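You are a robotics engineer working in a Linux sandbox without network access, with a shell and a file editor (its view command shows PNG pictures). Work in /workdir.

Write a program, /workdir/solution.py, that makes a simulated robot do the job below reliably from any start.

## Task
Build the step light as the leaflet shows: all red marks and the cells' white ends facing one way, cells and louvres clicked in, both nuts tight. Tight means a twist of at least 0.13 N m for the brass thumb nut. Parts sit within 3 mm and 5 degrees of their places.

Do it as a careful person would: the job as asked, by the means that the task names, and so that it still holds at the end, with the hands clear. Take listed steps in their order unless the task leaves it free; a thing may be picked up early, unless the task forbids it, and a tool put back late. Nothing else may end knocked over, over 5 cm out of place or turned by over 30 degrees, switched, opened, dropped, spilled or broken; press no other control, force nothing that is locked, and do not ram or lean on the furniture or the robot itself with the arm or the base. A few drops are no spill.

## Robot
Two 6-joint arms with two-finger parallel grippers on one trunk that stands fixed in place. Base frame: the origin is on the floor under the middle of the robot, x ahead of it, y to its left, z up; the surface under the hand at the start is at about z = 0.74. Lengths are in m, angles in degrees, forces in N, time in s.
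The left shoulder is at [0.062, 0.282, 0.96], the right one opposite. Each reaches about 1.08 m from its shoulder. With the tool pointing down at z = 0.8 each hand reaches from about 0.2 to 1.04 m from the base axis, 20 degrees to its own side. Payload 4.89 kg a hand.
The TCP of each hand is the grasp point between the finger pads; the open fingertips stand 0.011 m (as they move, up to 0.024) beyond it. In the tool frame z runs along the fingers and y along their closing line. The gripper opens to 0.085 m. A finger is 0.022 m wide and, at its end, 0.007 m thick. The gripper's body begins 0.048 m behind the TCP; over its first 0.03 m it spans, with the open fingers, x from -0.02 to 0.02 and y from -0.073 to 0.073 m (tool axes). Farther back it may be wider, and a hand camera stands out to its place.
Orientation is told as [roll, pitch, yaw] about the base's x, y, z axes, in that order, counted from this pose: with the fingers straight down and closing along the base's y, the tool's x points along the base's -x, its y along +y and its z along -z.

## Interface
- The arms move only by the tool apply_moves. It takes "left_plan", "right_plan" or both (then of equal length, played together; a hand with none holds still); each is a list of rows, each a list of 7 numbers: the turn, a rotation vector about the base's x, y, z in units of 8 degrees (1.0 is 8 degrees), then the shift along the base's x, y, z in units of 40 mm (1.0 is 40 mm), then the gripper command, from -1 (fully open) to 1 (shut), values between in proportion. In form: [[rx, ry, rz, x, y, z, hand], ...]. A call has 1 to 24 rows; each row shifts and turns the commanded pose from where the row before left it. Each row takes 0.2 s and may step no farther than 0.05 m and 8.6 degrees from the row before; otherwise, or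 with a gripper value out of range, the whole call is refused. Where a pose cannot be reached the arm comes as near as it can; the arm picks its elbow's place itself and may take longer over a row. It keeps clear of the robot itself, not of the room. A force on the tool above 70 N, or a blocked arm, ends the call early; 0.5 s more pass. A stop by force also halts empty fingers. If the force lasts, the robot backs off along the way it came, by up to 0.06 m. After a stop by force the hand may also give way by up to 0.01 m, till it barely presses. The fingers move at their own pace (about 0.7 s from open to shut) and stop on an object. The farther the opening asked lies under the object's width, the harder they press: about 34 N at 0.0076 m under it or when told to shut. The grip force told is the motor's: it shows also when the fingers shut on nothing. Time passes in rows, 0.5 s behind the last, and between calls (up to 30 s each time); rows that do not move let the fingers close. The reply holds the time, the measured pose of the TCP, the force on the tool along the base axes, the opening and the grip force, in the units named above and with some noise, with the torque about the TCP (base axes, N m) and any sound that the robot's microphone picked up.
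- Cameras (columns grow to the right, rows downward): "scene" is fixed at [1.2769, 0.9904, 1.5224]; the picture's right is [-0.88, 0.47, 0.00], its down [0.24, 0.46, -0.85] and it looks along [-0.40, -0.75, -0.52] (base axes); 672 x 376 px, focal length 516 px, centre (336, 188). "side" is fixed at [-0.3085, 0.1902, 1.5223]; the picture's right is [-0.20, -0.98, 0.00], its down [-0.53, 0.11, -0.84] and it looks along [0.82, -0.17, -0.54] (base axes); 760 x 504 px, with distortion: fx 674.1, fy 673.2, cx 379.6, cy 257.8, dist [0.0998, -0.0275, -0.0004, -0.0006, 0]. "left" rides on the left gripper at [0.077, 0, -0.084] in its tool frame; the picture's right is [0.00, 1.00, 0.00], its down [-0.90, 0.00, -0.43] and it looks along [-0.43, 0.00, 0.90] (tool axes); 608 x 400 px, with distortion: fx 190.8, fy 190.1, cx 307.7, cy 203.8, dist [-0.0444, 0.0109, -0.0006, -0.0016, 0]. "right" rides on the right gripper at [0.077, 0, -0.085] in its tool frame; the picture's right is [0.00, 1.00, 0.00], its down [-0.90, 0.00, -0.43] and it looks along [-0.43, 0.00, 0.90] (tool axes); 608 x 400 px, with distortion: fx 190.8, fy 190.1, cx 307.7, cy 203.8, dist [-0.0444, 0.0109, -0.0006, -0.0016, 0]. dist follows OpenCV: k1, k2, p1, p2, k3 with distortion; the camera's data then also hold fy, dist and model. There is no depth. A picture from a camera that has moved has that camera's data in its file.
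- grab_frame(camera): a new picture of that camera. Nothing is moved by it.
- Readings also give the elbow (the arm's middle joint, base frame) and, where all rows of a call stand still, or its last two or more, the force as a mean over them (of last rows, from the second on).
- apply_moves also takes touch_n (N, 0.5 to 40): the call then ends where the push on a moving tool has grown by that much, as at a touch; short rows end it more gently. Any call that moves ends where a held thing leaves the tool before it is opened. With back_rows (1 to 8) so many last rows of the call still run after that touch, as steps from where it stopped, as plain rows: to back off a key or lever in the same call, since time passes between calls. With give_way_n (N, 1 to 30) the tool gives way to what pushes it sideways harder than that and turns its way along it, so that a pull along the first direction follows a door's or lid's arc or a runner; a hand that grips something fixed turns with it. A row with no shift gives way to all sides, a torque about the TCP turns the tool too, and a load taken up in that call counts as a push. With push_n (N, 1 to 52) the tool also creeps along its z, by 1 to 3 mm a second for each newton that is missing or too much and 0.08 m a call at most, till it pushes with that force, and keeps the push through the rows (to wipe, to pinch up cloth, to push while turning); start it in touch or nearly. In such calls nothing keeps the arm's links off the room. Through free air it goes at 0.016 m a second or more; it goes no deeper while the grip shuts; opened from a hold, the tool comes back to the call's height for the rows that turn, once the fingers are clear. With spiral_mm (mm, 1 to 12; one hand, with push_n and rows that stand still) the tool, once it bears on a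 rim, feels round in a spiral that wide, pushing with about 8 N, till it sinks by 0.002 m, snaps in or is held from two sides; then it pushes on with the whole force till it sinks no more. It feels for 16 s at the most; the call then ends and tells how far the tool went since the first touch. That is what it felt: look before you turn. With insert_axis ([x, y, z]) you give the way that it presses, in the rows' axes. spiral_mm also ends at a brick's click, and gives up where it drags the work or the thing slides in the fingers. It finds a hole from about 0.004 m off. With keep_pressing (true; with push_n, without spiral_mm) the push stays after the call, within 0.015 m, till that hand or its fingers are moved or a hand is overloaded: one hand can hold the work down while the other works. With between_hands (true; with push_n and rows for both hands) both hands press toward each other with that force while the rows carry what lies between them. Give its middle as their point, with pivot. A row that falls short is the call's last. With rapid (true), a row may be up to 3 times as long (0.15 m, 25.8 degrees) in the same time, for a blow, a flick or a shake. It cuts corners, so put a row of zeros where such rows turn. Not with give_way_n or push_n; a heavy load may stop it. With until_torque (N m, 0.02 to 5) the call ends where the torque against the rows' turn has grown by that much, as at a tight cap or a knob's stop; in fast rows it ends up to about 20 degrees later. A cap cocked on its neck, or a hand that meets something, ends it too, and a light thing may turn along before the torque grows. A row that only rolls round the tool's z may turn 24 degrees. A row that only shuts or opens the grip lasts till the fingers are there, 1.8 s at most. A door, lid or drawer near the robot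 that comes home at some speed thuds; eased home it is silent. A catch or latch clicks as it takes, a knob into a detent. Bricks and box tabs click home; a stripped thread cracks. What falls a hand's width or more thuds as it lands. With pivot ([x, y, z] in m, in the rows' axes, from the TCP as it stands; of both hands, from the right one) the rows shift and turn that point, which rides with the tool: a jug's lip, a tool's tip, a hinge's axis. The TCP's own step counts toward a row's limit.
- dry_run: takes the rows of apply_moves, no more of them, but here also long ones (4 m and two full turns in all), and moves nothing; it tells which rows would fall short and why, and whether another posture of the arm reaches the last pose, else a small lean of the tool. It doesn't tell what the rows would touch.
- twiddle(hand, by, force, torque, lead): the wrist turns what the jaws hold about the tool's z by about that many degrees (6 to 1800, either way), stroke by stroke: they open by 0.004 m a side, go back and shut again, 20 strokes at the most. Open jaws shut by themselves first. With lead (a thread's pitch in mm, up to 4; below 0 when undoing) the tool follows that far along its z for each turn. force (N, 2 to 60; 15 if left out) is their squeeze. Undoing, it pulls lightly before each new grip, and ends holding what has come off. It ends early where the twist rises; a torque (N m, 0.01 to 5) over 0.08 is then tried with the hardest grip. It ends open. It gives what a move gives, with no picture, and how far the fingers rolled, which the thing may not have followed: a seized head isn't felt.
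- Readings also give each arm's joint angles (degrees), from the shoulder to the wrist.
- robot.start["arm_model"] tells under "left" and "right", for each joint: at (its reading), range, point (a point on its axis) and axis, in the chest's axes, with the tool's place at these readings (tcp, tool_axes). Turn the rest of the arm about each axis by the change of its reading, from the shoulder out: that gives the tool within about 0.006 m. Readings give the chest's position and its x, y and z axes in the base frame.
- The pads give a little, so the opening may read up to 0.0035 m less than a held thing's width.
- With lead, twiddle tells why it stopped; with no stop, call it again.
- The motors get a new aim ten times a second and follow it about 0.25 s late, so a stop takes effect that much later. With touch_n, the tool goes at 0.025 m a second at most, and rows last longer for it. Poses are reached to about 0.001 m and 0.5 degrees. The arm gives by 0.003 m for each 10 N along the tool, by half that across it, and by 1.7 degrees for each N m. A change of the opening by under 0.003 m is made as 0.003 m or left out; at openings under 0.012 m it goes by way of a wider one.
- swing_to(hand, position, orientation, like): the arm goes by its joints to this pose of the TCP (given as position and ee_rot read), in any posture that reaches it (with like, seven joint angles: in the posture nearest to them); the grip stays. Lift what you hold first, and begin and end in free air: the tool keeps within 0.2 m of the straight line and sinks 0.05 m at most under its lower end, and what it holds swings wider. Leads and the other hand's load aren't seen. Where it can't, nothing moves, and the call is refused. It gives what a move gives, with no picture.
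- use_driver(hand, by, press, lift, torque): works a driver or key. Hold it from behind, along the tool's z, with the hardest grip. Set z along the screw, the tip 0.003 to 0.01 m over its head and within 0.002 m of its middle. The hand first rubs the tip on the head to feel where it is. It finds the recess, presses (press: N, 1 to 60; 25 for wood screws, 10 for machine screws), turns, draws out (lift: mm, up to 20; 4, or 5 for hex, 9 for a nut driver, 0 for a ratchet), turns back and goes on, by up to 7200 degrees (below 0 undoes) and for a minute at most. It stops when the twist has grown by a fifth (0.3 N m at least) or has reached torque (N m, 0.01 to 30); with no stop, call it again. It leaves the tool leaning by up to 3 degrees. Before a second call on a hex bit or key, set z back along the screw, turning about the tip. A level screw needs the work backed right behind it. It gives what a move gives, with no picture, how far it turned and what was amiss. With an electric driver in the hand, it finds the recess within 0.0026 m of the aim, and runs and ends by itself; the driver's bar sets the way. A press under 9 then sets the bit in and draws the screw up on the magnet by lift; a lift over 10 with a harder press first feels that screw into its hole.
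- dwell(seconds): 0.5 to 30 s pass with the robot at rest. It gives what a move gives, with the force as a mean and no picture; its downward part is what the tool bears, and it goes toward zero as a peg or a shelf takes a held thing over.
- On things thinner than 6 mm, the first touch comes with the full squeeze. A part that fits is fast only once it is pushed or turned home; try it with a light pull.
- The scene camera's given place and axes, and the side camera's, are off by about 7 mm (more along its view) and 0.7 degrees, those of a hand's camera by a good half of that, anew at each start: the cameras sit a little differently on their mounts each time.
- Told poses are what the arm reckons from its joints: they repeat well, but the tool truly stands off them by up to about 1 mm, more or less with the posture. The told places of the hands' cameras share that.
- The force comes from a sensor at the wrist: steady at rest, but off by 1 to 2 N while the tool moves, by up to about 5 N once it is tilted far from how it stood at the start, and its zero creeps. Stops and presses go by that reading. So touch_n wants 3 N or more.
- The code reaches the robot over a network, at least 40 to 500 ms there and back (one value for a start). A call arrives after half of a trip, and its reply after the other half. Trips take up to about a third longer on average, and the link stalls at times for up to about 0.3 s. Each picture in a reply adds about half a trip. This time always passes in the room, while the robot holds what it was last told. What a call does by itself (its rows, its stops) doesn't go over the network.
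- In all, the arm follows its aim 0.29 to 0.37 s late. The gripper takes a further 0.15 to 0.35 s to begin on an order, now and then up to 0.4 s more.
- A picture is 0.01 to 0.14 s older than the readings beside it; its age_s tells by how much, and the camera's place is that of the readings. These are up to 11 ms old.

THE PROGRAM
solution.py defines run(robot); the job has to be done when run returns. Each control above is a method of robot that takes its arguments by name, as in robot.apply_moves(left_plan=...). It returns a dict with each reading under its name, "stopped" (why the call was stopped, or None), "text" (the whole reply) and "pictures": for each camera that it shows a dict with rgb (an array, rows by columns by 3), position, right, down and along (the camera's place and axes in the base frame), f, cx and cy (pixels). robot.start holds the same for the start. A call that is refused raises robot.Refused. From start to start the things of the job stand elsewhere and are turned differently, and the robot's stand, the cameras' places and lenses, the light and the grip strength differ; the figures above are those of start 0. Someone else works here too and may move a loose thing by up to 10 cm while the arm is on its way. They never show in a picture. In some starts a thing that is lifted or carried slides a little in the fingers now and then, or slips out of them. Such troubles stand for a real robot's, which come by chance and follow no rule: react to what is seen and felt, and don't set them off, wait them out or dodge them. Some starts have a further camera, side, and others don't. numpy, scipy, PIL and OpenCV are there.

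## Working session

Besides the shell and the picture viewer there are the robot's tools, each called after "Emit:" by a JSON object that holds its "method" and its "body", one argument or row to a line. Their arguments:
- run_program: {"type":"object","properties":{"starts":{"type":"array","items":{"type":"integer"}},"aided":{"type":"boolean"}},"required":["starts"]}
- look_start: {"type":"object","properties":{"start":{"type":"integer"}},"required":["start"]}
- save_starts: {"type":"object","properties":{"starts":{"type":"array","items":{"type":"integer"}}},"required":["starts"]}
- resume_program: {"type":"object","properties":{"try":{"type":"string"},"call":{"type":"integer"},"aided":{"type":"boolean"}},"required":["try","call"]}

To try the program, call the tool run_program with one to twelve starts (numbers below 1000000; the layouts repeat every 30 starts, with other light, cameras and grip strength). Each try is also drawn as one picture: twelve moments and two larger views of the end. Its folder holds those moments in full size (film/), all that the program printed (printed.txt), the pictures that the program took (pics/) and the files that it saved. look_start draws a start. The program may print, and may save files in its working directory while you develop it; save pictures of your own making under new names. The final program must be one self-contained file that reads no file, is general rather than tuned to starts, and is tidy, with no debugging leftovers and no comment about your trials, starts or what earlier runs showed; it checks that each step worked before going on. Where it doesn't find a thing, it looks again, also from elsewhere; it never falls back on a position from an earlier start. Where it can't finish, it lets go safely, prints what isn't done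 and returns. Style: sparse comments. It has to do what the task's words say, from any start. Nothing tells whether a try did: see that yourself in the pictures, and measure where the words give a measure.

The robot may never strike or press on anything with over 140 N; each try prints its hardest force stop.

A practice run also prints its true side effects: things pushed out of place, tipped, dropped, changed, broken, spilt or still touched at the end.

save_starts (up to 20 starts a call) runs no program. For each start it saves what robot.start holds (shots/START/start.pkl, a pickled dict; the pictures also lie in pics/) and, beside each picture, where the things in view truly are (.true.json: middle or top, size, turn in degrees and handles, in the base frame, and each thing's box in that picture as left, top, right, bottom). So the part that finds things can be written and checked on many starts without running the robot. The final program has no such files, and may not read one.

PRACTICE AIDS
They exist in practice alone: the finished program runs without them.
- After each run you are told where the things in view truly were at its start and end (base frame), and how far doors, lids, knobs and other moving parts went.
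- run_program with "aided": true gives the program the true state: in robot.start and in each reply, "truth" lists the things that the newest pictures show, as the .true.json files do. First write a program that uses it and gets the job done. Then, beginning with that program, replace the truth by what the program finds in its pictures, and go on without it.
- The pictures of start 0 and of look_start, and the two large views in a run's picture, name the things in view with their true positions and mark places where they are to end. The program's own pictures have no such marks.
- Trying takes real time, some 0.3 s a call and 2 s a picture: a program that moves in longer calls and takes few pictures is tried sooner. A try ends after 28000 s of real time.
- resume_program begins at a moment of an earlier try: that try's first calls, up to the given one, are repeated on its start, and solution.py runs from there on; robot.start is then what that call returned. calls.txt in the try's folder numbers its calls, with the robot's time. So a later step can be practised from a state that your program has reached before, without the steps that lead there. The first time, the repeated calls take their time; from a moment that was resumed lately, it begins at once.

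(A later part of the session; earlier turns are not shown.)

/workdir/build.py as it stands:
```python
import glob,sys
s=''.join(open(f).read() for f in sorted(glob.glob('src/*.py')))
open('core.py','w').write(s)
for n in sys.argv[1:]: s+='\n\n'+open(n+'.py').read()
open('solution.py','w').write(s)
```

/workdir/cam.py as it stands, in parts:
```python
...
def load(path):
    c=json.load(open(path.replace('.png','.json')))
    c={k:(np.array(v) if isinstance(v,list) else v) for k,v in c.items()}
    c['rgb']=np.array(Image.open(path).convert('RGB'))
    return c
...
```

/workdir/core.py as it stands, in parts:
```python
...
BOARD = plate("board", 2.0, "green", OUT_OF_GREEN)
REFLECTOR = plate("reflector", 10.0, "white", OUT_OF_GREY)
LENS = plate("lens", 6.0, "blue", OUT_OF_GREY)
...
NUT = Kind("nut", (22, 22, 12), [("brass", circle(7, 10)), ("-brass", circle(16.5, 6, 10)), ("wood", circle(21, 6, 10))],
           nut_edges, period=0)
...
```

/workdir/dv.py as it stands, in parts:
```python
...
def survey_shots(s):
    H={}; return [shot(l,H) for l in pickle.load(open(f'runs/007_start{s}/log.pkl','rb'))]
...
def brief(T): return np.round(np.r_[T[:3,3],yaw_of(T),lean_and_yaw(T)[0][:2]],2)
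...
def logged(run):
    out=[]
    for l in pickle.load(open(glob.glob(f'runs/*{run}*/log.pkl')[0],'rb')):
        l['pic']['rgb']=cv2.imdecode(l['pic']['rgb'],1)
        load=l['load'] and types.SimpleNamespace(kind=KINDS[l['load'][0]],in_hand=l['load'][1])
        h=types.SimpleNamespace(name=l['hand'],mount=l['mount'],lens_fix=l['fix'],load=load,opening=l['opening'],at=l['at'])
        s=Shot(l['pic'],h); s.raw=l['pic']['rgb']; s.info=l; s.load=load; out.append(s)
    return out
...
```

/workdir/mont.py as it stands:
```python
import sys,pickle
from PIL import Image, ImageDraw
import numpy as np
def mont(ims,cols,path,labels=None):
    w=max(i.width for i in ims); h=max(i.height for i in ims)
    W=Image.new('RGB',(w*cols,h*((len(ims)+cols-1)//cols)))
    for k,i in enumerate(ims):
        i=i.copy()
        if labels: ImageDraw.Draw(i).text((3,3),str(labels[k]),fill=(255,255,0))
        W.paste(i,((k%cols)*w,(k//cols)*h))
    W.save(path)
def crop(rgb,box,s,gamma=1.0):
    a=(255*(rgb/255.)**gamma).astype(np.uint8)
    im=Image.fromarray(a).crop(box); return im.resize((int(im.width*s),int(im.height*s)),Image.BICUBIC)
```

```bash
cd /workdir && cat devlog.py xl.py xr.py dv.py
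```

```text
import pickle,types,time as _time
class Spy:
    """Development proxy: logs calls and keeps pictures."""
    def __init__(s,robot):
        s.r=robot; s.start=robot.start; s.Refused=robot.Refused; s.n=0; s.f=open('trace.txt','w'); s.shots=[]; s.truth=robot.start.get('truth')
    def say(s,*a):
        print(f'[{s.n}]',*a,file=s.f,flush=True)
    def __getattr__(s,name):
        def call(**k):
            s.n+=1
            r=getattr(s.r,name)(**k)
            if r.get('truth') is not None: s.truth=r['truth']
            if name!='grab_frame':
                h=k.get('hand') or ('left' if 'left_plan' in k else 'right')
                o={a:b for a,b in k.items() if not a.endswith('plan')}
                rows=len(k.get(h+'_plan',[]))
                extra=[l for l in r['text'].split('\n') if l.strip() and not l.startswith(('clock','left_','right_','chest','left joints','right joints'))]
                g=lambda key:r.get(h+'_'+key)
                s.say(name[:5],h[0],rows,o or '',f"t={r.get('clock')}",np.round(1000*np.array(g('position')),1),g('ee_rot'),'F',g('mean force') or g('ft_force'),'M',g('torque'),'w',round(1000*g('gripper_width'),1),g('gripper_force'),' | '.join(extra))
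            else: s.say('frame',k['camera'],'#',len(s.shots))
            return r
        return call
_look=Hand.look
def look(self):
    r=self.robot.grab_frame(camera=self.name)['pictures'][self.name]
    load=self.load and (self.load.kind.name,self.load.in_hand.copy())
    pic=dict(r); pic['rgb']=cv2.imencode('.png',r['rgb'])[1]
    self.robot.shots.append(dict(hand=self.name,pic=pic,opening=self.opening,mount=self.mount,fix=self.lens_fix.copy(),load=load,call=self.robot.n,aim=self.aim.copy(),at=self.at.copy(),truth=self.robot.truth))
    return Shot(r,self)
Hand.look=look
np.set_printoptions(suppress=True,linewidth=200,precision=2)
def brief(T): return np.round(np.r_[T[:3,3],yaw_of(T),lean_and_yaw(T)[0][:2]],2)
def spied(job):
    def run(robot):
        s=Spy(robot)
        try: job(s)
        finally: pickle.dump(s.shots,open('log.pkl','wb'))
    return run
def fix_yaw(h,T):
    return min((T,T@pose(yaw=180)),key=lambda U:abs(h.posture(U)[1]))
def go(h,G,**k):
    h.aim[:3,3]=h.at[:3,3]; return h.move(G,**k)
def calib(h,T,kind=HOUSING):
    sh=[]; G=fix_yaw(h,T)
    for x,y,z,yaw,pitch,roll in ((20,0,100,0,0,0),(30,60,90,0,0,0),(10,-50,70,0,-20,0),(0,70,100,90,0,0),(0,-70,100,-90,0,0),(60,0,170,0,0,0)):
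        U=G@pose(x,y,z,yaw,pitch,roll)
        if not h.reaches(U): continue
        h.move(U); h.rest(2); sh.append(h.look())
    T=calibrate(h,kind,T,sh); h.robot.say('calib',brief(T),untwist(h.lens_fix)); return T
def see(h,kind,T,up=100,dx=40):
    G=fix_yaw(h,T); h.move(shifted(h.aim,z=max(0,880-h.aim[2,3])))
    V=G@pose(dx,0,up)
    if not h.reaches(V): V=G@pose(-20,0,up)
    h.move(V); h.rest(2); s=h.look()
    f=search(kind,[s],T[:2,3],15,T[2,3],1,.1); F=Fit(kind,f[0][1] if f else T,[s],ON_TABLE,sweep=[3,3,0,0,0,4])
    h.robot.say('see',kind.name,f and f[0][0],brief(F.pose),F.support); return F.pose
def pick(h,kind,T,wide,width,tipz,G=None):
    G=(fix_yaw(h,T) if G is None else G)@pose(z=tipz+fingertip(width))
    h.asked=wide; h.move(shifted(G,z=50)); go(h,shifted(G,z=8)); go(h,G,touch_n=6)
    h.asked=0; h.rest(); h.rest(2)
    h.load=types.SimpleNamespace(kind=kind,in_hand=inv(h.at)@T)
    h.load.in_hand=pose(h.load.in_hand[0,3],0,h.load.in_hand[2,3],round(yaw_of(h.load.in_hand)/180)*180)
    h.move(shifted(G,z=110)); h.rest(3)
def put(h,bkind,B,rel,above,press,wide,off=pose(),side=50,keep=False,solids=()):
    kind=h.load.kind; r=h.robot
    G=B@rel@inv(h.load.in_hand)
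    h.move(shifted(G,z=max(h.aim[2,3]-G[2,3],above+30))); sh=[]
    for y in (side,-side):
        go(h,shifted(G,z=above+15)@pose(y=y)); h.rest(2); sh.append(h.look())
    s=sh[-1]
    F=Fit(kind,s.tool@h.load.in_hand,[s],(3,.5,1.,.3,1.5,.4),sweep=(3,0,0,0,0,0))
    r.say('held',untwist(inv(s.tool@h.load.in_hand)@F.pose),F.support,F.count,F.error)
    h.load.in_hand=inv(s.tool)@F.pose
    for q in sh:
        F=Fit(bkind,B,[q],ON_TABLE,[(B@T,k.boxes) for k,T in solids],sweep=(2,2,0,0,0,1)); r.say(' one',brief(F.pose),F.support,F.count,F.error)
    F=Fit(bkind,B,sh,ON_TABLE,[(B@T,k.boxes) for k,T in solids],sweep=(2,2,0,0,0,1)); B=F.pose
    r.say('base',brief(B),F.support,F.count,F.error)
    G=B@rel@off@inv(h.load.in_hand)
    go(h,shifted(G,z=above+10)); go(h,shifted(G,z=above)); h.rest(2); h.look()
    err=lambda:r.say('part',untwist(inv(B@rel)@h.at@h.load.in_hand))
    err()
    for p in press:
        h.move(shifted(G,z=-3-p*.3),step=3,touch_n=p); h.rest(3); err()
    h.look()
    if keep: return B
    h.load=None; h.asked=wide; h.rest(); h.move(shifted(h.aim,z=80)); h.rest(2); h.look()
    return B
def revive(r,run,start=0):
    import glob
    now=r.start; r.start=pickle.load(open(f'/workdir/shots/{start}/start.pkl','rb'))
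    H=[Hand(r,n) for n in('left','right')]
    log=pickle.load(open(glob.glob(f'/workdir/runs/{run}*/log.pkl')[0],'rb'))
    for h in H:
        h.note(now); h.aim=h.at.copy(); h.asked=h.opening
        f=[l['fix'] for l in log if l['hand']==h.name]
        if f: h.lens_fix=f[-1]
    return H
import json,glob,pickle,types,numpy as np,cv2
import core
from core import *
from PIL import Image, ImageDraw
from mont import mont,crop
KIND={'housing':'housing','board':'board','reflector':'reflector','lens':'lens','cover':'cover','cell':'cell','nut':'nut','louvre':'louvre','leaflet':'leaflet'}
def truth(s):
    T={}
    for f in sorted(glob.glob(f'shots/{s%30}/pics/*.true.json')):
        for t in json.load(open(f))['things']:
            k=KIND.get(t['name'].split()[-1],t['name'])
            T[(k,tuple(t['centre']))]=(k,pose(t['centre'][0]*1e3,t['centre'][1]*1e3,t['foot_top_z'][0]*1e3,t['yaw']))
    return list(T.values())
def shot(l,hands):
    h=hands.setdefault(l['hand'],types.SimpleNamespace(name=l['hand'],mount=l['mount'],lens_fix=np.eye(4),load=None))
    h.at=camera_pose(l['pic'])@inv(l['mount']); h.opening=l['opening']; h.load=l.get('load')
    s=Shot(l['pic'],h); s.raw=l['pic']['rgb']; return s
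def survey_shots(s):
    H={}; return [shot(l,H) for l in pickle.load(open(f'runs/007_start{s}/log.pkl','rb'))]
KINDS={k.name:k for k in (HOUSING,COVER,BOARD,REFLECTOR,LENS,CELL,LOUVRE,NUT,LEAFLET)}
def overlay(S,items,bx=None,sc=3,gamma=0.7,pad=25):
    pts=[]
    for kind,T in items:
        if kind.edges:
            r=kind.edges(apply(inv(T),S.camera[:3,3])); P=apply(T,r[:,:3]); P=P[S.sees(P)]
        else: P=apply(T,np.vstack([p for m,p in kind.looks]))
        pts.append(S.project(P))
    pts=np.vstack(pts) if pts else np.zeros((0,2))
    if bx is None: bx=(*np.maximum(pts.min(0)-pad,0).astype(int),*np.minimum(pts.max(0)+pad,[608,400]).astype(int))
    im=crop(S.raw,tuple(int(v) for v in bx),sc,gamma); d=ImageDraw.Draw(im)
    for u,v in (pts+0.5-bx[:2])*sc: d.ellipse([u-.7,v-.7,u+.7,v+.7],fill=(0,255,255))
    return im
def hands_of(s):
    r=types.SimpleNamespace(start=pickle.load(open(f'shots/{s}/start.pkl','rb')))
    return {n:Hand(r,n) for n in('left','right')}
def close_ups():
    H=hands_of(0); S=[]
    for l in pickle.load(open('runs/004_start0/log.pkl','rb')):
        H[l['hand']].note(l['read']); s=Shot(l['pic'],H[l['hand']]); s.raw=l['pic']['rgb']; S.append(s)
    return S
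def brief(T): return np.round(np.r_[T[:3,3],yaw_of(T),lean_and_yaw(T)[0][:2]],2)
np.set_printoptions(suppress=True,linewidth=200,precision=2)
def logged(run):
    out=[]
    for l in pickle.load(open(glob.glob(f'runs/*{run}*/log.pkl')[0],'rb')):
        l['pic']['rgb']=cv2.imdecode(l['pic']['rgb'],1)
        load=l['load'] and types.SimpleNamespace(kind=KINDS[l['load'][0]],in_hand=l['load'][1])
        h=types.SimpleNamespace(name=l['hand'],mount=l['mount'],lens_fix=l['fix'],load=load,opening=l['opening'],at=l['at'])
        s=Shot(l['pic'],h); s.raw=l['pic']['rgb']; s.info=l; s.load=load; out.append(s)
    return out
def resid(kind,T,shots,key,solids=(),width=2.0):
    """mean outward offset in mm, grouped by key(point,outward)"""
    out={}
    for s in shots:
        rows=kind.edges(apply(inv(T),s.camera[:3,3])); rows=rows[s.sees(apply(T,rows[:,:3]),[(T,kind.boxes[1:]),*solids])]
        v=EdgeView(kind,T,s,solids,5)
        if not v.count: continue
        off,w=v.match(width)
        for r,o,ww,n,p in zip(rows,off,w,v.normal,v.pixels):
            k=key(r)
            if k is None: continue
            name,d=k; sc=(s.project(apply(T,[r[:3]+0.1*np.array(d)]))[0]-p)@n/0.1
            if abs(sc)>0.3: out.setdefault(name,[]).append((o/sc,ww))
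    return {k:(round(float(np.median(np.array(v)[:,0])),2),round(float(np.std(np.array(v)[:,0])),2),round(float(np.mean(np.array(v)[:,1])),1),len(v)) for k,v in sorted(out.items())}
```

View /workdir/start0/pics/000_scene.png

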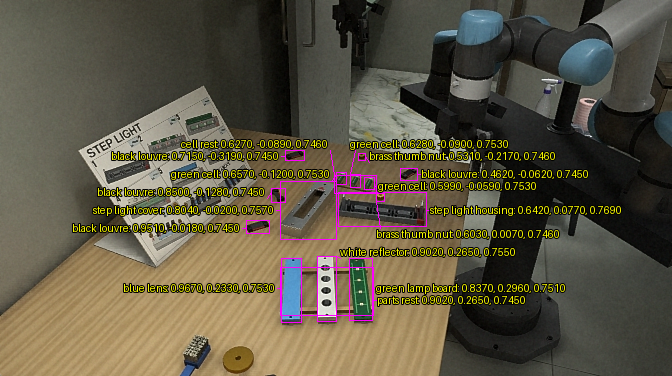

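```bash
cd /workdir && cat t3.py && python3 t3.py | head -80; cat mont.py; ls runs; ls runs/010*; cat shots/0/pics/000_scene.true.json | head -c 1500
```

```text
from dv import *
class R: pass
import pickle
for s in range(30):
    TR=truth(s)
    d={}
    for k,T in TR: d.setdefault(k,[]).append(T)
    def r(T):
        return "%d/%d"%(np.hypot(T[0,3]-60,T[1,3]-420),np.hypot(T[0,3]-60,T[1,3]+420))
    def p(T): return "(%d,%d,%d)"%(T[0,3],T[1,3],yaw_of(T))
    if s==0: print(list(d))
    print(s,'H',p(d['housing'][0]),r(d['housing'][0]),'cov',r(d['cover'][0]),'b',p(d['board'][0]),'lens',r(d['lens'][0]),'cell',r(d['cell'][0]),'lou',' '.join(r(T) for T in d['louvre']),'nut',' '.join(r(T) for T in d['nut']))
['housing', 'board', 'reflector', 'lens', 'cover', 'cell', 'nut', 'louvre', 'cell rest', 'parts rest']
0 H (642,77,141) 675/765 cov 864/844 b (837,296,-116) lens 926/1117 cell 721/648 lou 992/977 961/842 987/662 627/538 nut 792/512 682/690
1 H (742,170,79) 726/901 cov 880/910 b (888,455,-172) lens 853/1119 cell 626/658 lou 757/686 787/567 656/523 949/832 nut 602/728 614/525
2 H (705,201,-147) 681/895 cov 901/894 b (1002,310,-160) lens 1019/1155 cell 675/672 lou 522/532 746/863 704/561 856/707 nut 938/764 643/601
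3 H (686,151,-43) 681/847 cov 859/854 b (906,312,-130) lens 977/1151 cell 647/713 lou 835/981 811/531 976/927 949/672 nut 560/680 753/602
4 H (717,140,143) 714/863 cov 979/880 b (871,298,-144) lens 926/1078 cell 670/728 lou 926/605 794/635 838/833 917/720 nut 814/768 814/559
5 H (660,134,-171) 664/816 cov 872/827 b (946,289,-140) lens 1007/1146 cell 709/657 lou 522/681 968/738 871/651 907/546 nut 849/698 755/530
6 H (855,9,-23) 894/903 cov 660/728 b (904,324,-166) lens 909/1067 cell 834/689 lou 910/816 849/525 634/511 892/610 nut 718/623 740/692
7 H (733,181,-133) 714/902 cov 973/893 b (919,239,-133) lens 1002/1114 cell 723/649 lou 834/559 697/551 949/671 642/664 nut 842/809 955/735
8 H (670,101,-175) 688/802 cov 920/893 b (863,358,-136) lens 918/1126 cell 750/665 lou 560/660 882/622 951/765 611/500 nut 958/567 794/505
9 H (693,179,-61) 677/871 cov 851/844 b (888,379,-109) lens 967/1220 cell 676/660 lou 808/557 876/694 472/638 595/542 nut 603/770 882/566
10 H (761,251,-147) 721/970 cov 746/801 b (916,109,-101) lens 1053/1115 cell 753/712 lou 912/851 864/535 874/607 545/620 nut 689/456 963/825
11 H (635,204,-77) 614/848 cov 861/904 b (965,375,-173) lens 941/1130 cell 713/691 lou 817/574 976/648 914/695 880/770 nut 695/602 505/704
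12 H (684,-70,133) 793/715 cov 946/632 b (911,-265,-160) lens 1218/901 cell 792/453 lou 571/515 871/307 692/400 632/610 nut 925/717 992/583
13 H (734,251,4) 694/951 cov 816/941 b (952,370,-128) lens 1015/1226 cell 648/755 lou 920/1017 959/980 728/585 967/780 nut 734/686 587/763
14 H (761,191,-37) 737/929 cov 896/935 b (948,300,-119) lens 1030/1201 cell 713/727 lou 901/759 674/819 917/681 713/641 nut 702/559 835/716
15 H (700,116,61) 708/834 cov 915/867 b (926,149,-121) lens 1047/1105 cell 839/682 lou 970/654 849/602 967/817 666/643 nut 788/649 901/628
16 H (714,152,-51) 706/868 cov 885/884 b (875,292,-106) lens 967/1165 cell 685/680 lou 981/947 873/745 929/576 898/652 nut 752/772 822/613
17 H (648,128,-86) 656/803 cov 912/896 b (855,341,-156) lens 878/1059 cell 793/650 lou 685/660 813/758 730/571 629/629 nut 961/623 712/481
18 H (698,86,-126) 720/814 cov 975/901 b (862,280,-125) lens 946/1108 cell 665/642 lou 816/802 822/673 889/611 770/531 nut 862/746 652/543
19 H (748,35,52) 788/824 cov 907/894 b (849,314,-112) lens 936/1147 cell 759/655 lou 808/521 965/701 988/823 1041/717 nut 716/877 897/723
20 H (712,30,-43) 759/792 cov 1031/982 b (889,292,-113) lens 978/1163 cell 704/697 lou 875/680 798/877 823/598 647/574 nut 1051/790 1023/735
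21 H (692,273,-53) 648/937 cov 991/1107 b (886,453,-170) lens 857/1121 cell 724/687 lou 790/899 601/609 571/842 679/802 nut 536/651 611/680
22 H (527,37,73) 603/653 cov 795/854 b (946,296,-145) lens 998/1138 cell 749/629 lou 887/596 899/830 787/506 941/786 nut 727/506 876/886
23 H (746,44,-139) 782/828 cov 938/885 b (915,331,-141) lens 966/1140 cell 850/709 lou 686/543 885/533 934/648 731/655 nut 765/599 699/756
24 H (534,121,39) 560/719 cov 875/874 b (863,320,-109) lens 949/1164 cell 761/652 lou 928/635 1015/1054 947/765 724/808 nut 967/876 633/566
25 H (731,145,-35) 725/877 cov 872/857 b (853,277,-109) lens 949/1134 cell 646/761 lou 957/825 1034/698 816/587 939/621 nut 747/686 760/506
26 H (746,161,-156) 733/898 cov 982/874 b (952,301,-144) lens 1003/1148 cell 675/730 lou 834/864 883/782 816/577 916/608 nut 1019/718 731/656
27 H (708,197,-119) 685/894 cov 898/889 b (944,261,-143) lens 1009/1125 cell 751/686 lou 889/714 674/562 919/619 628/707 nut 813/884 512/587
28 H (788,215,-92) 756/966 cov 997/1016 b (960,353,-124) lens 1030/1233 cell 763/765 lou 669/746 664/672 933/770 940/862 nut 882/687 1036/774
29 H (695,86,-61) 717/811 cov 983/959 b (886,274,-119) lens 975/1138 cell 837/705 lou 1044/844 1007/703 548/653 895/544 nut 871/611 1015/646
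import sys,pickle
from PIL import Image, ImageDraw
import numpy as np
def mont(ims,cols,path,labels=None):
    w=max(i.width for i in ims); h=max(i.height for i in ims)
    W=Image.new('RGB',(w*cols,h*((len(ims)+cols-1)//cols)))
    for k,i in enumerate(ims):
        i=i.copy()
        if labels: ImageDraw.Draw(i).text((3,3),str(labels[k]),fill=(255,255,0))
        W.paste(i,((k%cols)*w,(k//cols)*h))
    W.save(path)
def crop(rgb,box,s,gamma=1.0):
    a=(255*(rgb/255.)**gamma).astype(np.uint8)
    im=Image.fromarray(a).crop(box); return im.resize((int(im.width*s),int(im.height*s)),Image.BICUBIC)
003_start0
004_start0
005_start0
006_start0
007_start1
007_start10
007_start11
007_start12
007_start2
007_start3
007_start4
007_start5
007_start6
007_start7
007_start8
007_start9
008_start0
009_start0
010_start0
011_start0
012_start0
013_start0
014_start0
calls.txt
film
film.png
log.pkl
pics
printed.txt
solution.py
trace.txt
{"time_s": 0.0, "things": [{"name": "step light housing", "centre": [0.642, 0.077, 0.769], "size": [0.224, 0.058, 0.058], "yaw": 141.0, "tilt": 0, "foot_top_z": [0.74, 0.798], "box": [338, 192, 426, 226]}, {"name": "green lamp board", "centre": [0.837, 0.296, 0.751], "size": [0.186, 0.036, 0.003], "yaw": -116.0, "tilt": 0, "foot_top_z": [0.75, 0.753], "box": [349, 258, 372, 320]}, {"name": "white reflector", "centre": [0.902, 0.265, 0.755], "size": [0.186, 0.036, 0.01], "yaw": -116.0, "tilt": 0, "foot_top_z": [0.75, 0.76], "box": [317, 256, 336, 321]}, {"name": "blue lens", "centre": [0.967, 0.233, 0.753], "size": [0.186, 0.036, 0.006], "yaw": -116.0, "tilt": 0, "foot_top_z": [0.75, 0.756], "box": [281, 258, 301, 322]}, {"name": "step light cover", "centre": [0.804, -0.02, 0.757], "size": [0.224, 0.058, 0.035], "yaw": -140.0, "tilt": 0, "foot_top_z": [0.74, 0.775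], "box": [280, 181, 336, 239]}, {"name": "green cell", "centre": [0.599, -0.059, 0.753], "size": [0.05, 0.014, 0.014], "yaw": -137.0, "tilt": 8, "foot_top_z": [0.745, 0.761], "box": [364, 177, 374, 189]}, {"name": "green cell", "centre": [0.628, -0.09, 0.753], "size": [0.05, 0.014, 0.014], "yaw": -137.0, "tilt": 8, "foot_top_z": [0.745, 0.761], "box": [350, 174, 360, 187]}, {"name": "green cell", "centre": [0.657, -0.12, 0.753], "size": [0.05, 0.014, 0.014], "yaw": -137.0, "tilt": 8, "foot_top_z": [0.745, 0.761], "box": [336, 172, 346, 184]}, {"name": "brass thumb nut", "centre": [0.531, -0.217, 0.746], "size": [0.02
```

```bash
cd /workdir && grep -n "touch_n\|part\|heard\|out of reach" runs/011_start0/trace.txt | cut -c1-330 | head -40; grep -n "out of reach" runs/*/trace.txt | head -2 | cut -c1-600; grep -h twidd runs/012*/trace.txt | cut -c1-520 | tail -4; cat t2.py
```

```text
8:[7] apply l 1 {'touch_n': 6} t=272.3 [804.9 -19.  775. ] [0.3, 0.1, 39.8] F [0.4, 0.5, 0.5] M [-0.08, 0.04, -0.02] w 75.6 0.1 stops so far: 1, the hardest at 70 N
28:[22] part [ 0.87  0.16 45.68 -0.06 -0.2  -0.26]
29:[23] apply l 18 {'touch_n': 4} t=296.7 [640.3  76.6 793.2] [0.3, -0.1, -39.0] F [1.5, 0.0, -1.1] M [-0.05, 0.05, -0.4] w 58.0 33.9 stops so far: 1, the hardest at 70 N | stopped in row 18 (left hand): the force on the tool changed by as much as was asked; the commanded pose now lies on the row's line, as far along as the tool
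31:[24] part [ 0.06  0.24  1.97 -0.16  0.1  -0.36]
32:[25] apply l 4 {'touch_n': 8} t=299.6 [640.4  76.5 793.2] [0.2, -0.3, -38.9] F [-0.4, -0.3, 3.3] M [0.22, 0.3, -0.03] w 58.0 34.2 stops so far: 1, the hardest at 70 N | stopped in row 4 (left hand): the force on the tool changed by as much as was asked; the commanded pose now lies on the row's line, as far along as the tool g
34:[26] part [ 0.06  0.24  1.97 -0.16  0.1  -0.16]
69:[58] apply r 1 {'touch_n': 6} t=351.0 [ 716.2 -318.2  762.2] [0.1, -0.1, -84.6] F [-0.7, 0.7, 0.1] M [-0.11, -0.07, 0.02] w 72.4 0.1 stops so far: 1, the hardest at 70 N
89:[73] part [-0.56  0.36 12.11 -0.   -0.04 -0.24]
90:[74] apply r 7 {'touch_n': 4} t=374.6 [683.9  41.9 808.4] [0.0, -0.1, -39.1] F [-0.3, 0.8, 0.2] M [-0.12, -0.04, 0.04] w 0.0 27.2 stops so far: 1, the hardest at 70 N
92:[75] part [-0.93  0.19 -3.79 -0.   -0.04 -0.24]
93:[76] apply r 1 {'touch_n': 10} t=376.9 [683.8  41.7 807. ] [0.0, -0.1, -39.1] F [0.1, 0.3, 2.0] M [-0.07, 0.01, 0.03] w 0.0 23.8 stops so far: 1, the hardest at 70 N
95:[77] part [-0.82  0.54 -5.39 -0.   -0.04 -0.24]
96:[78] apply r 1 {'touch_n': 20} t=379.3 [683.8  41.7 806.9] [0.0, -0.1, -39.1] F [-1.5, -0.6, 8.9] M [-0.1, 0.04, 0.04] w 0.0 24.2 stops so far: 1, the hardest at 70 N
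98:[79] part [-0.9   0.43 -5.39 -0.1  -0.04 -0.24]
99:[80] apply r 1 {'touch_n': 30} t=381.6 [683.9  41.8 806.8] [0.1, -0.1, -39.1] F [-3.2, -1.5, 15.0] M [-0.12, 0.07, 0.05] w 0.0 24.3 stops so far: 1, the hardest at 70 N
101:[81] part [-0.93  0.15 -5.39 -0.1  -0.04 -0.24]
114:[93] apply r 1 {'touch_n': 6} t=397.7 [ 851.6 -127.4  761.3] [0.0, 0.2, -1.2] F [-0.4, 0.8, 0.0] M [-0.13, -0.04, 0.03] w 72.1 0.1 stops so far: 1, the hardest at 70 N
134:[108] part [-0.23 -0.33 12.96 -0.02  0.03 -0.17]
135:[109] apply r 9 {'touch_n': 30} t=419.5 [654.1  65.3 809. ] [0.3, -0.2, -39.5] F [-4.0, -4.7, 21.6] M [-0.09, 0.09, 0.04] w 54.0 33.4 heard: snap | stops so far: 1, the hardest at 70 N
137:[110] part [-0.33 -0.36 -0.04 -0.32  0.13 -0.17]
150:[122] apply r 1 {'touch_n': 6} t=435.9 [ 532.8 -216.9  765.9] [0.0, -0.1, -39.5] F [0.1, 0.4, -0.1] M [-0.07, 0.04, 0.02] w 36.4 0.1 stops so far: 1, the hardest at 70 N
170:[137] part [ 0.62  0.17 17.48  0.01 -0.23 -0.16]
171:[138] apply r 9 {'touch_n': 4} t=456.5 [718.7  13.1 819.4] [0.0, -0.1, -39.6] F [0.6, 0.5, 0.0] M [-0.12, 0.05, 0.01] w 21.6 34.0 stops so far: 1, the hardest at 70 N | stopped in row 7 (right hand): the force on the tool changed by as much as was asked; the commanded pose now lies on the row's line, as far along as the tool
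173:[139] part [ 1.23  0.16  4.28  0.11 -0.33 -0.26]
runs/010_start0/trace.txt:193:[162] apply l 15  t=230.2 [953.5 214.3 850.8] [-0.2, 0.1, 63.1] F [0.3, 0.1, 0.5] M [-0.02, 0.02, -0.02] w 44.4 0.1 left hand out of reach, approached as far as the arm can: row 15 (row 15: joint 3 at its end (1 is at the shoulder); short by 0.005 m and 1.0 degrees)
runs/010_start0/trace.txt:202:[170] apply l 5  t=239.7 [965.2 234.3 805.9] [-0.5, 0.0, 63.0] F [0.4, 0.0, -0.4] M [0.01, 0.03, -0.03] w 36.4 33.7 left hand out of reach, approached as far as the arm can: row 2 (row 2: joint 3 at its end (1 is at the shoulder); short by 0.01 m and 0.0 degrees)
[1] twidd r 0 {'hand': 'right', 'by': 720, 'force': 15, 'torque': 0.18, 'lead': 1.0} t=507.9 [717.5  13.8 817.1] [0.8, 0.4, -39.3] F [-0.03, 0.65, -0.79] M [-0.08, -0.01, 0.01] w 32.4 0.0 stops so far: 1, the hardest at 70 N | fingers rolled: 720.0 | strokes: 6
[3] twidd r 0 {'hand': 'right', 'by': 720, 'force': 15, 'torque': 0.18, 'lead': 1.0} t=558.7 [716.8  14.  816.3] [1.2, 0.5, -38.6] F [0.2, 0.77, -0.7] M [-0.12, 0.03, 0.01] w 32.4 0.0 stops so far: 1, the hardest at 70 N | fingers rolled: 720.0 | strokes: 6
[5] twidd r 0 {'hand': 'right', 'by': 720, 'force': 15, 'torque': 0.18, 'lead': 1.0} t=610.8 [716.7  13.6 815.4] [1.9, 1.1, -38.8] F [0.18, 0.58, -0.64] M [-0.06, 0.07, 0.02] w 32.4 0.1 stops so far: 1, the hardest at 70 N | fingers rolled: 720.0 | strokes: 6
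from dv import *
import time,sys
for s in map(int,sys.argv[1:]):
    S=survey_shots(s); TR=truth(s); t=time.time(); out=[]
    lf=search(LEAFLET,S,(850,-150),600,TABLE,2,0.1); t1=time.time()-t
    print(s,'leaflet',[(round(float(a),2),*np.round((T@pose(0,96.5))[:2,3]),round(yaw_of(T))) for a,T in lf],[(*T[:2,3],round(yaw_of(T))) for k,T in TR if k=='leaflet'],round(t1,1))
    for name,kind in KINDS.items():
        if name=='leaflet': continue
        F=[]
        for sh in S:
            F+=search(kind,[sh],sh.camera[:2,3]+sh.camera[:2,2]*200,380,TABLE+kind.lies_at,5,0.15)
        good=[];err=[]
        for k,T in TR:
            if k!=name: continue
            c=[(a,apart(T,U),abs(wrap((yaw_of(T)-yaw_of(U))*360/max(kind.period,1)))*kind.period/360) for a,U in F if apart(T,U)<15]
            c=max(c) if c else (0,0,0); good.append(c[0]); err.append(c[1:])
        bad=[a for a,U in F if all(apart(T,U)>=15 for k,T in TR if k==name)]
        out.append(f"{name[:4]} {min(good):.2f}/{max(bad,default=0):.2f} e{np.max(err,0)[0]:.0f},{np.max(err,0)[1]:.0f}")
    print('  ',' | '.join(out),round(time.time()-t))
```

```bash
cd /workdir && cat > tmp/v1.py <<'E'
import sys; sys.path.insert(0,'.')
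from dv import *
S=logged('011')
for i,s in enumerate(S): print(i,s.hand.name,s.load and s.load.kind.name,brief(s.tool),s.info['call'])
idx=[i for i,s in enumerate(S) if s.load and s.load.kind is NUT][:3]
S2=logged('010')
j=[i for i,s in enumerate(S2) if s.load and s.load.kind is LENS][:1]+[i for i,s in enumerate(S2) if s.load and s.load.kind is REFLECTOR][:1]+[i for i,s in enumerate(S2) if s.load and s.load.kind is BOARD][:1]
mont([crop(S[i].raw,(150,60,460,330),1.6,0.8) for i in idx]+[crop(S2[i].raw,(150,60,460,330),1.6,0.8) for i in j],3,'tmp/a.png')
E
python3 tmp/v1.py
```

```text
0 left None [803.3  -20.4  840.8   39.84   0.22   0.22] 4
1 left cover [697.7  146.4  852.6  -39.8    0.14  -0.03] 15
2 left cover [584.4    7.   852.   -39.82   0.13  -0.01] 18
3 left cover [639.9   77.1  836.9  -38.93   0.11  -0.03] 22
4 left cover [640.3   76.6  793.2  -38.83  -0.03  -0.37] 27
5 left None [640.2   76.9  872.8  -38.83  -0.07  -0.39] 31
6 right None [655.4   64.2  858.2  -38.52   0.07   0.07] 35
7 right None [700.7  104.9  848.1  -38.54   0.08   0.08] 38
8 right None [616.2   31.2  828.6  -38.95 -12.4  -15.72] 41
9 right None [683.6  131.4  858.6   51.25   0.1   -0.05] 44
10 right None [ 597.9    20.5   858.1  -128.67    0.1    -0.17] 48
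11 right None [687.7   37.7  928.   -38.94   0.01  -0.09] 51
12 right None [ 717.6  -340.3   840.    -85.07   -0.08   -0.13] 55
13 right louvre [720.2   89.7  839.3  -39.16  -0.03  -0.04] 66
14 right louvre [644.5   -3.2  838.9  -39.16  -0.04  -0.03] 69
15 right louvre [683.6   42.   824.4  -39.15  -0.03  -0.06] 73
16 right louvre [684.    41.9  806.9  -39.11   0.03  -0.13] 82
17 right None [684.1   41.9  879.9  -39.17  -0.05  -0.04] 86
18 right None [ 870.2  -128.9   840.2    -1.24    0.04    0.13] 90
19 right louvre [691.8  112.5  835.4  -38.99  -0.01  -0.15] 101
20 right louvre [616.3   19.7  836.8  -39.    -0.03  -0.14] 104
21 right louvre [654.1   65.4  822.   -39.53  -0.07  -0.09] 108
22 right louvre [654.1   65.3  809.   -39.51   0.12  -0.31] 111
23 right None [654.1   65.3  877.7  -39.5   -0.1   -0.05] 115
24 right None [ 550.7  -217.4   841.     -0.18    0.02   -0.13] 119
25 right nut [755.4   58.6  847.5  -39.53   0.03  -0.06] 130
26 right nut [680.8  -33.6  846.2  -39.56  -0.01  -0.06] 133
27 right nut [718.2   13.5  832.6  -39.54  -0.    -0.05] 137
28 right nut [718.6   13.1  819.4  -39.6   -0.05  -0.18] 140
```

View /workdir/tmp/a.png

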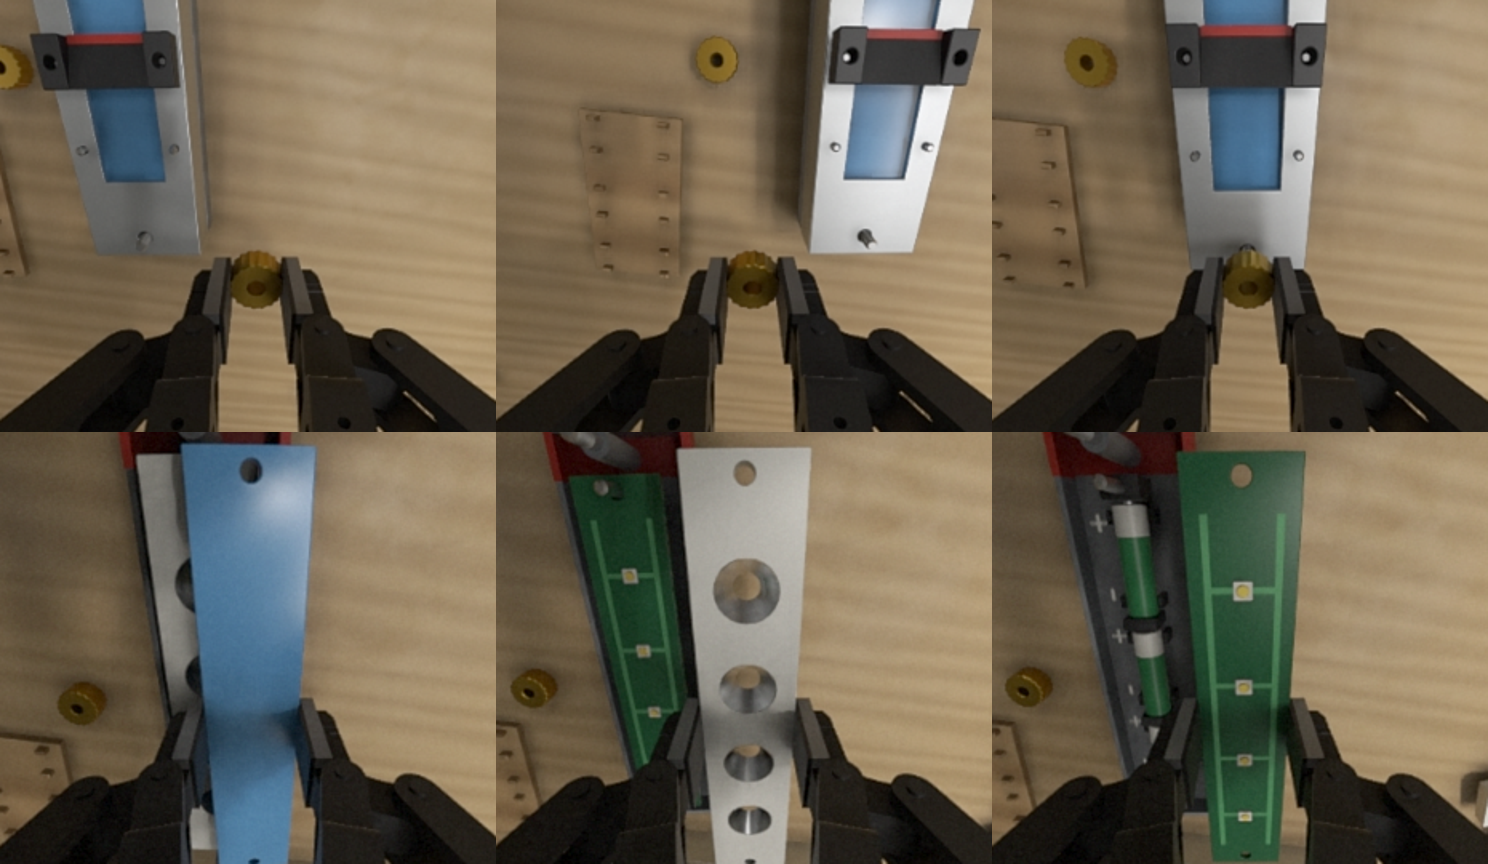

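```bash
cd /workdir && python3 build.py && (python3 t2.py 1 2 3 4 5 6 > tmp/o1.txt & python3 t2.py 7 8 9 10 11 12 > tmp/o2.txt; wait; cat tmp/o1.txt tmp/o2.txt | sed 's/np.float64//g'); cat > tmp/v2.py <<'E'
import sys; sys.path.insert(0,'.')
from dv import *
S=survey_shots(10)
mont([Image.fromarray(s.raw) for s in S],3,'tmp/a.png')
E
python3 tmp/v2.py
```

```text
1 leaflet [(0.94, (1005.0), (-210.0), -131), (0.52, (261.0), (-126.0), 142)] [] 1.0
   hous 1.00/0.41 e6,0 | cove 1.00/0.41 e4,0 | boar 1.00/0.60 e4,1 | refl 1.00/0.60 e5,1 | lens 1.00/0.24 e5,1 | cell 1.00/0.50 e6,2 | louv 1.00/0.50 e7,1 | nut 1.00/0.35 e6,0 3
2 leaflet [(0.99, (1006.0), (-213.0), -126), (0.51, (1158.0), (-124.0), -156)] [] 0.8
   hous 1.00/0.58 e5,0 | cove 1.00/0.44 e3,0 | boar 1.00/0.56 e3,1 | refl 1.00/0.51 e6,0 | lens 1.00/0.26 e4,0 | cell 1.00/0.49 e6,2 | louv 1.00/0.58 e5,4 | nut 1.00/0.35 e5,0 2
3 leaflet [(0.97, (1004.0), (-209.0), -135), (0.58, (988.0), (-373.0), -51)] [((999.0), (-207.0), -137)] 2.0
   hous 1.00/0.39 e6,0 | cove 1.00/0.48 e6,0 | boar 0.94/0.58 e5,0 | refl 1.00/0.56 e8,0 | lens 1.00/0.30 e6,0 | cell 1.00/0.54 e7,3 | louv 1.00/0.50 e8,1 | nut 1.00/0.36 e7,0 7
4 leaflet [(0.95, (1147.0), (-147.0), -140), (0.52, (283.0), (-152.0), 144)] [] 1.7
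   hous 1.00/0.57 e3,0 | cove 0.98/0.39 e4,1 | boar 0.87/0.41 e4,0 | refl 1.00/0.60 e1,0 | lens 1.00/0.30 e1,0 | cell 1.00/0.43 e7,4 | louv 1.00/0.44 e5,1 | nut 1.00/0.35 e5,0 5
5 leaflet [(1.0, (1085.0), (-197.0), -125), (0.5, (1102.0), (-337.0), -34)] [] 0.9
   hous 1.00/0.41 e1,1 | cove 1.00/0.42 e1,0 | boar 1.00/0.30 e2,0 | refl 1.00/0.55 e6,1 | lens 1.00/0.34 e2,0 | cell 1.00/0.48 e8,2 | louv 1.00/0.48 e7,1 | nut 1.00/0.36 e9,0 2
6 leaflet [(0.95, (1086.0), (-174.0), -136), (0.51, (1238.0), (-112.0), -168)] [] 1.0
   hous 0.94/0.35 e2,0 | cove 1.00/0.36 e10,0 | boar 0.98/0.52 e4,0 | refl 1.00/0.62 e9,0 | lens 0.98/0.28 e3,1 | cell 1.00/0.65 e9,1 | louv 1.00/0.49 e11,1 | nut 1.00/0.36 e10,0 3
7 leaflet [(0.96, (1057.0), (-219.0), -126), (0.51, (1249.0), (-91.0), -168)] [] 1.0
   hous 1.00/0.59 e6,1 | cove 0.98/0.34 e10,1 | boar 0.99/0.30 e6,1 | refl 1.00/0.55 e8,1 | lens 1.00/0.27 e7,1 | cell 1.00/0.33 e15,4 | louv 1.00/0.47 e11,1 | nut 1.00/0.36 e9,0 3
8 leaflet [(0.99, (1021.0), (-230.0), -125), (0.47, (1177.0), (-128.0), -164)] [] 0.8
   hous 1.00/0.57 e6,1 | cove 0.99/0.39 e9,0 | boar 0.81/0.44 e10,1 | refl 1.00/0.63 e5,0 | lens 1.00/0.25 e8,1 | cell 1.00/0.77 e10,3 | louv 1.00/0.49 e9,2 | nut 1.00/0.36 e4,0 3
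9 leaflet [(0.88, (1018.0), (-81.0), -144), (0.5, (275.0), (-138.0), 142)] [] 1.9
   hous 1.00/0.42 e1,1 | cove 0.98/0.40 e2,1 | boar 0.92/0.43 e9,0 | refl 1.00/0.66 e10,0 | lens 1.00/0.25 e6,0 | cell 1.00/0.57 e6,5 | louv 1.00/0.53 e7,3 | nut 1.00/0.36 e7,0 5
10 leaflet [(1.0, (932.0), (-281.0), -135), (0.5, (1124.0), (-160.0), -176)] [((934.0), (-279.0), -135)] 1.8
   hous 1.00/0.52 e4,1 | cove 1.00/0.33 e4,1 | boar 1.00/1.00 e8,0 | refl 1.00/0.57 e7,0 | lens 1.00/0.27 e7,0 | cell 1.00/0.55 e6,2 | louv 0.87/0.44 e8,1 | nut 1.00/0.35 e8,0 5
11 leaflet [(0.98, (1026.0), (-177.0), -126), (0.51, (262.0), (-121.0), 142)] [] 1.0
   hous 0.99/0.41 e5,0 | cove 1.00/0.33 e6,1 | boar 1.00/0.58 e7,0 | refl 1.00/0.64 e7,0 | lens 1.00/0.25 e4,0 | cell 1.00/0.52 e5,4 | louv 0.89/0.49 e7,2 | nut 1.00/0.36 e7,0 3
12 leaflet [(1.0, (608.0), (-568.0), 175), (0.63, (482.0), (-658.0), -98)] [((604.0), (-563.0), 174)] 2.2
   hous 0.93/0.40 e5,0 | cove 1.00/0.35 e4,0 | boar 0.96/0.32 e6,0 | refl 1.00/0.58 e7,0 | lens 1.00/0.25 e3,0 | cell 1.00/0.39 e4,3 | louv 0.77/0.47 e5,2 | nut 1.00/0.36 e4,0 5
```

View /workdir/tmp/a.png

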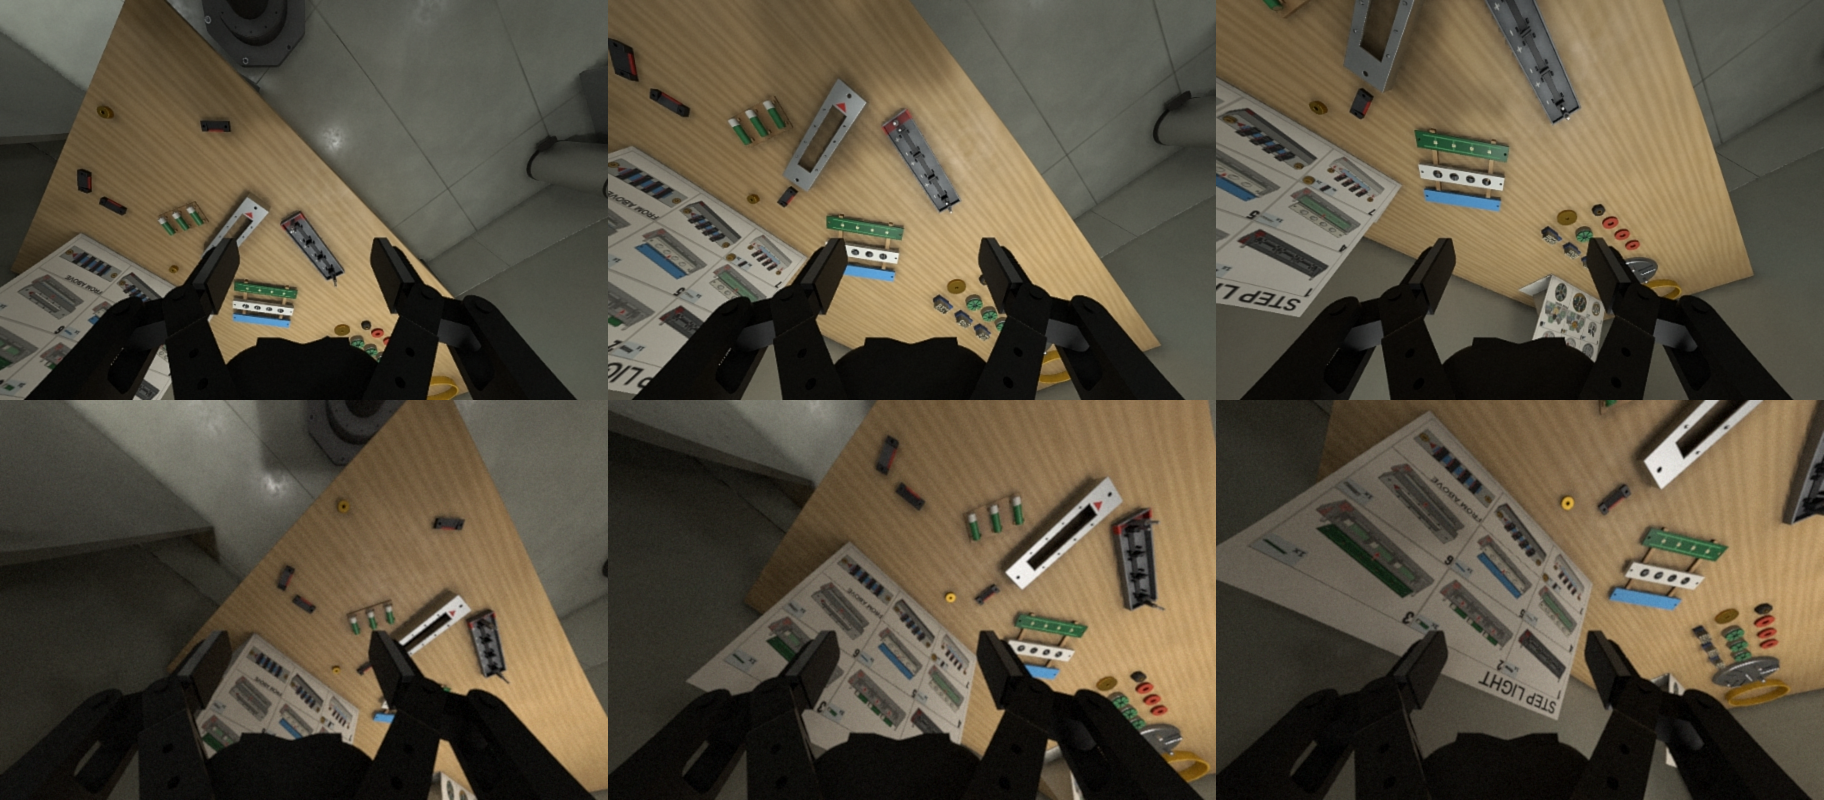

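```bash
cd /workdir && grep -h twidd runs/01[34]*/trace.txt | cut -c1-700 | tail -3; python3 - <<'E'
import pickle
s=pickle.load(open('shots/0/start.pkl','rb'))
print([k for k in s]); print(s['arm_model']['left']['range'], s['arm_model']['left']['at'])
E
grep -h "stopped" runs/011*/trace.txt | head -1 | cut -c150-900
```

```text
[1] twidd r 0 {'hand': 'right', 'by': 400, 'force': 15, 'torque': 0.18, 'lead': 1.0} t=623.3 [716.7  13.1 815.6] [1.2, 1.9, -59.3] F [0.0, 0.52, -0.24] M [-0.05, 0.0, 0.02] w 32.4 0.2 stops so far: 1, the hardest at 70 N | fingers rolled: 9.0 | strokes: 2 | stopped: the twist at the wrist rose to the torque asked for
[3] twidd r 0 {'hand': 'right', 'by': 400, 'force': 15, 'torque': 0.18, 'lead': 1.0} t=635.5 [716.6  12.9 815.7] [0.8, 1.9, -63.4] F [0.31, 0.68, -0.32] M [-0.09, 0.04, 0.02] w 32.4 0.1 stops so far: 1, the hardest at 70 N | fingers rolled: 1.0 | strokes: 2 | stopped: the twist at the wrist rose to the torque asked for
['stopped', 'text', 'clock', 'left_position', 'left_ee_rot', 'left_ft_force', 'left_torque', 'left_gripper_width', 'left_gripper_force', 'left_joint angles', 'left_elbow', 'right_position', 'right_ee_rot', 'right_ft_force', 'right_torque', 'right_gripper_width', 'right_gripper_force', 'right_joint angles', 'right_elbow', 'chest position', 'chest axes', 'pictures', 'arm_model']
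[[-170.0, 170.0], [-95.0, 112.0], [0.0, 0.0], [2.0, 164.0], [-66.0, 273.0], [-170.0, 170.0], [-175.0, 175.0]] [-0.68, 10.65, 0.0, 99.86, 110.53, 90.0, -0.66]
he hardest at 70 N | stopped in row 18 (left hand): the force on the tool changed by as much as was asked; the commanded pose now lies on the row's line, as far along as the tool got
```

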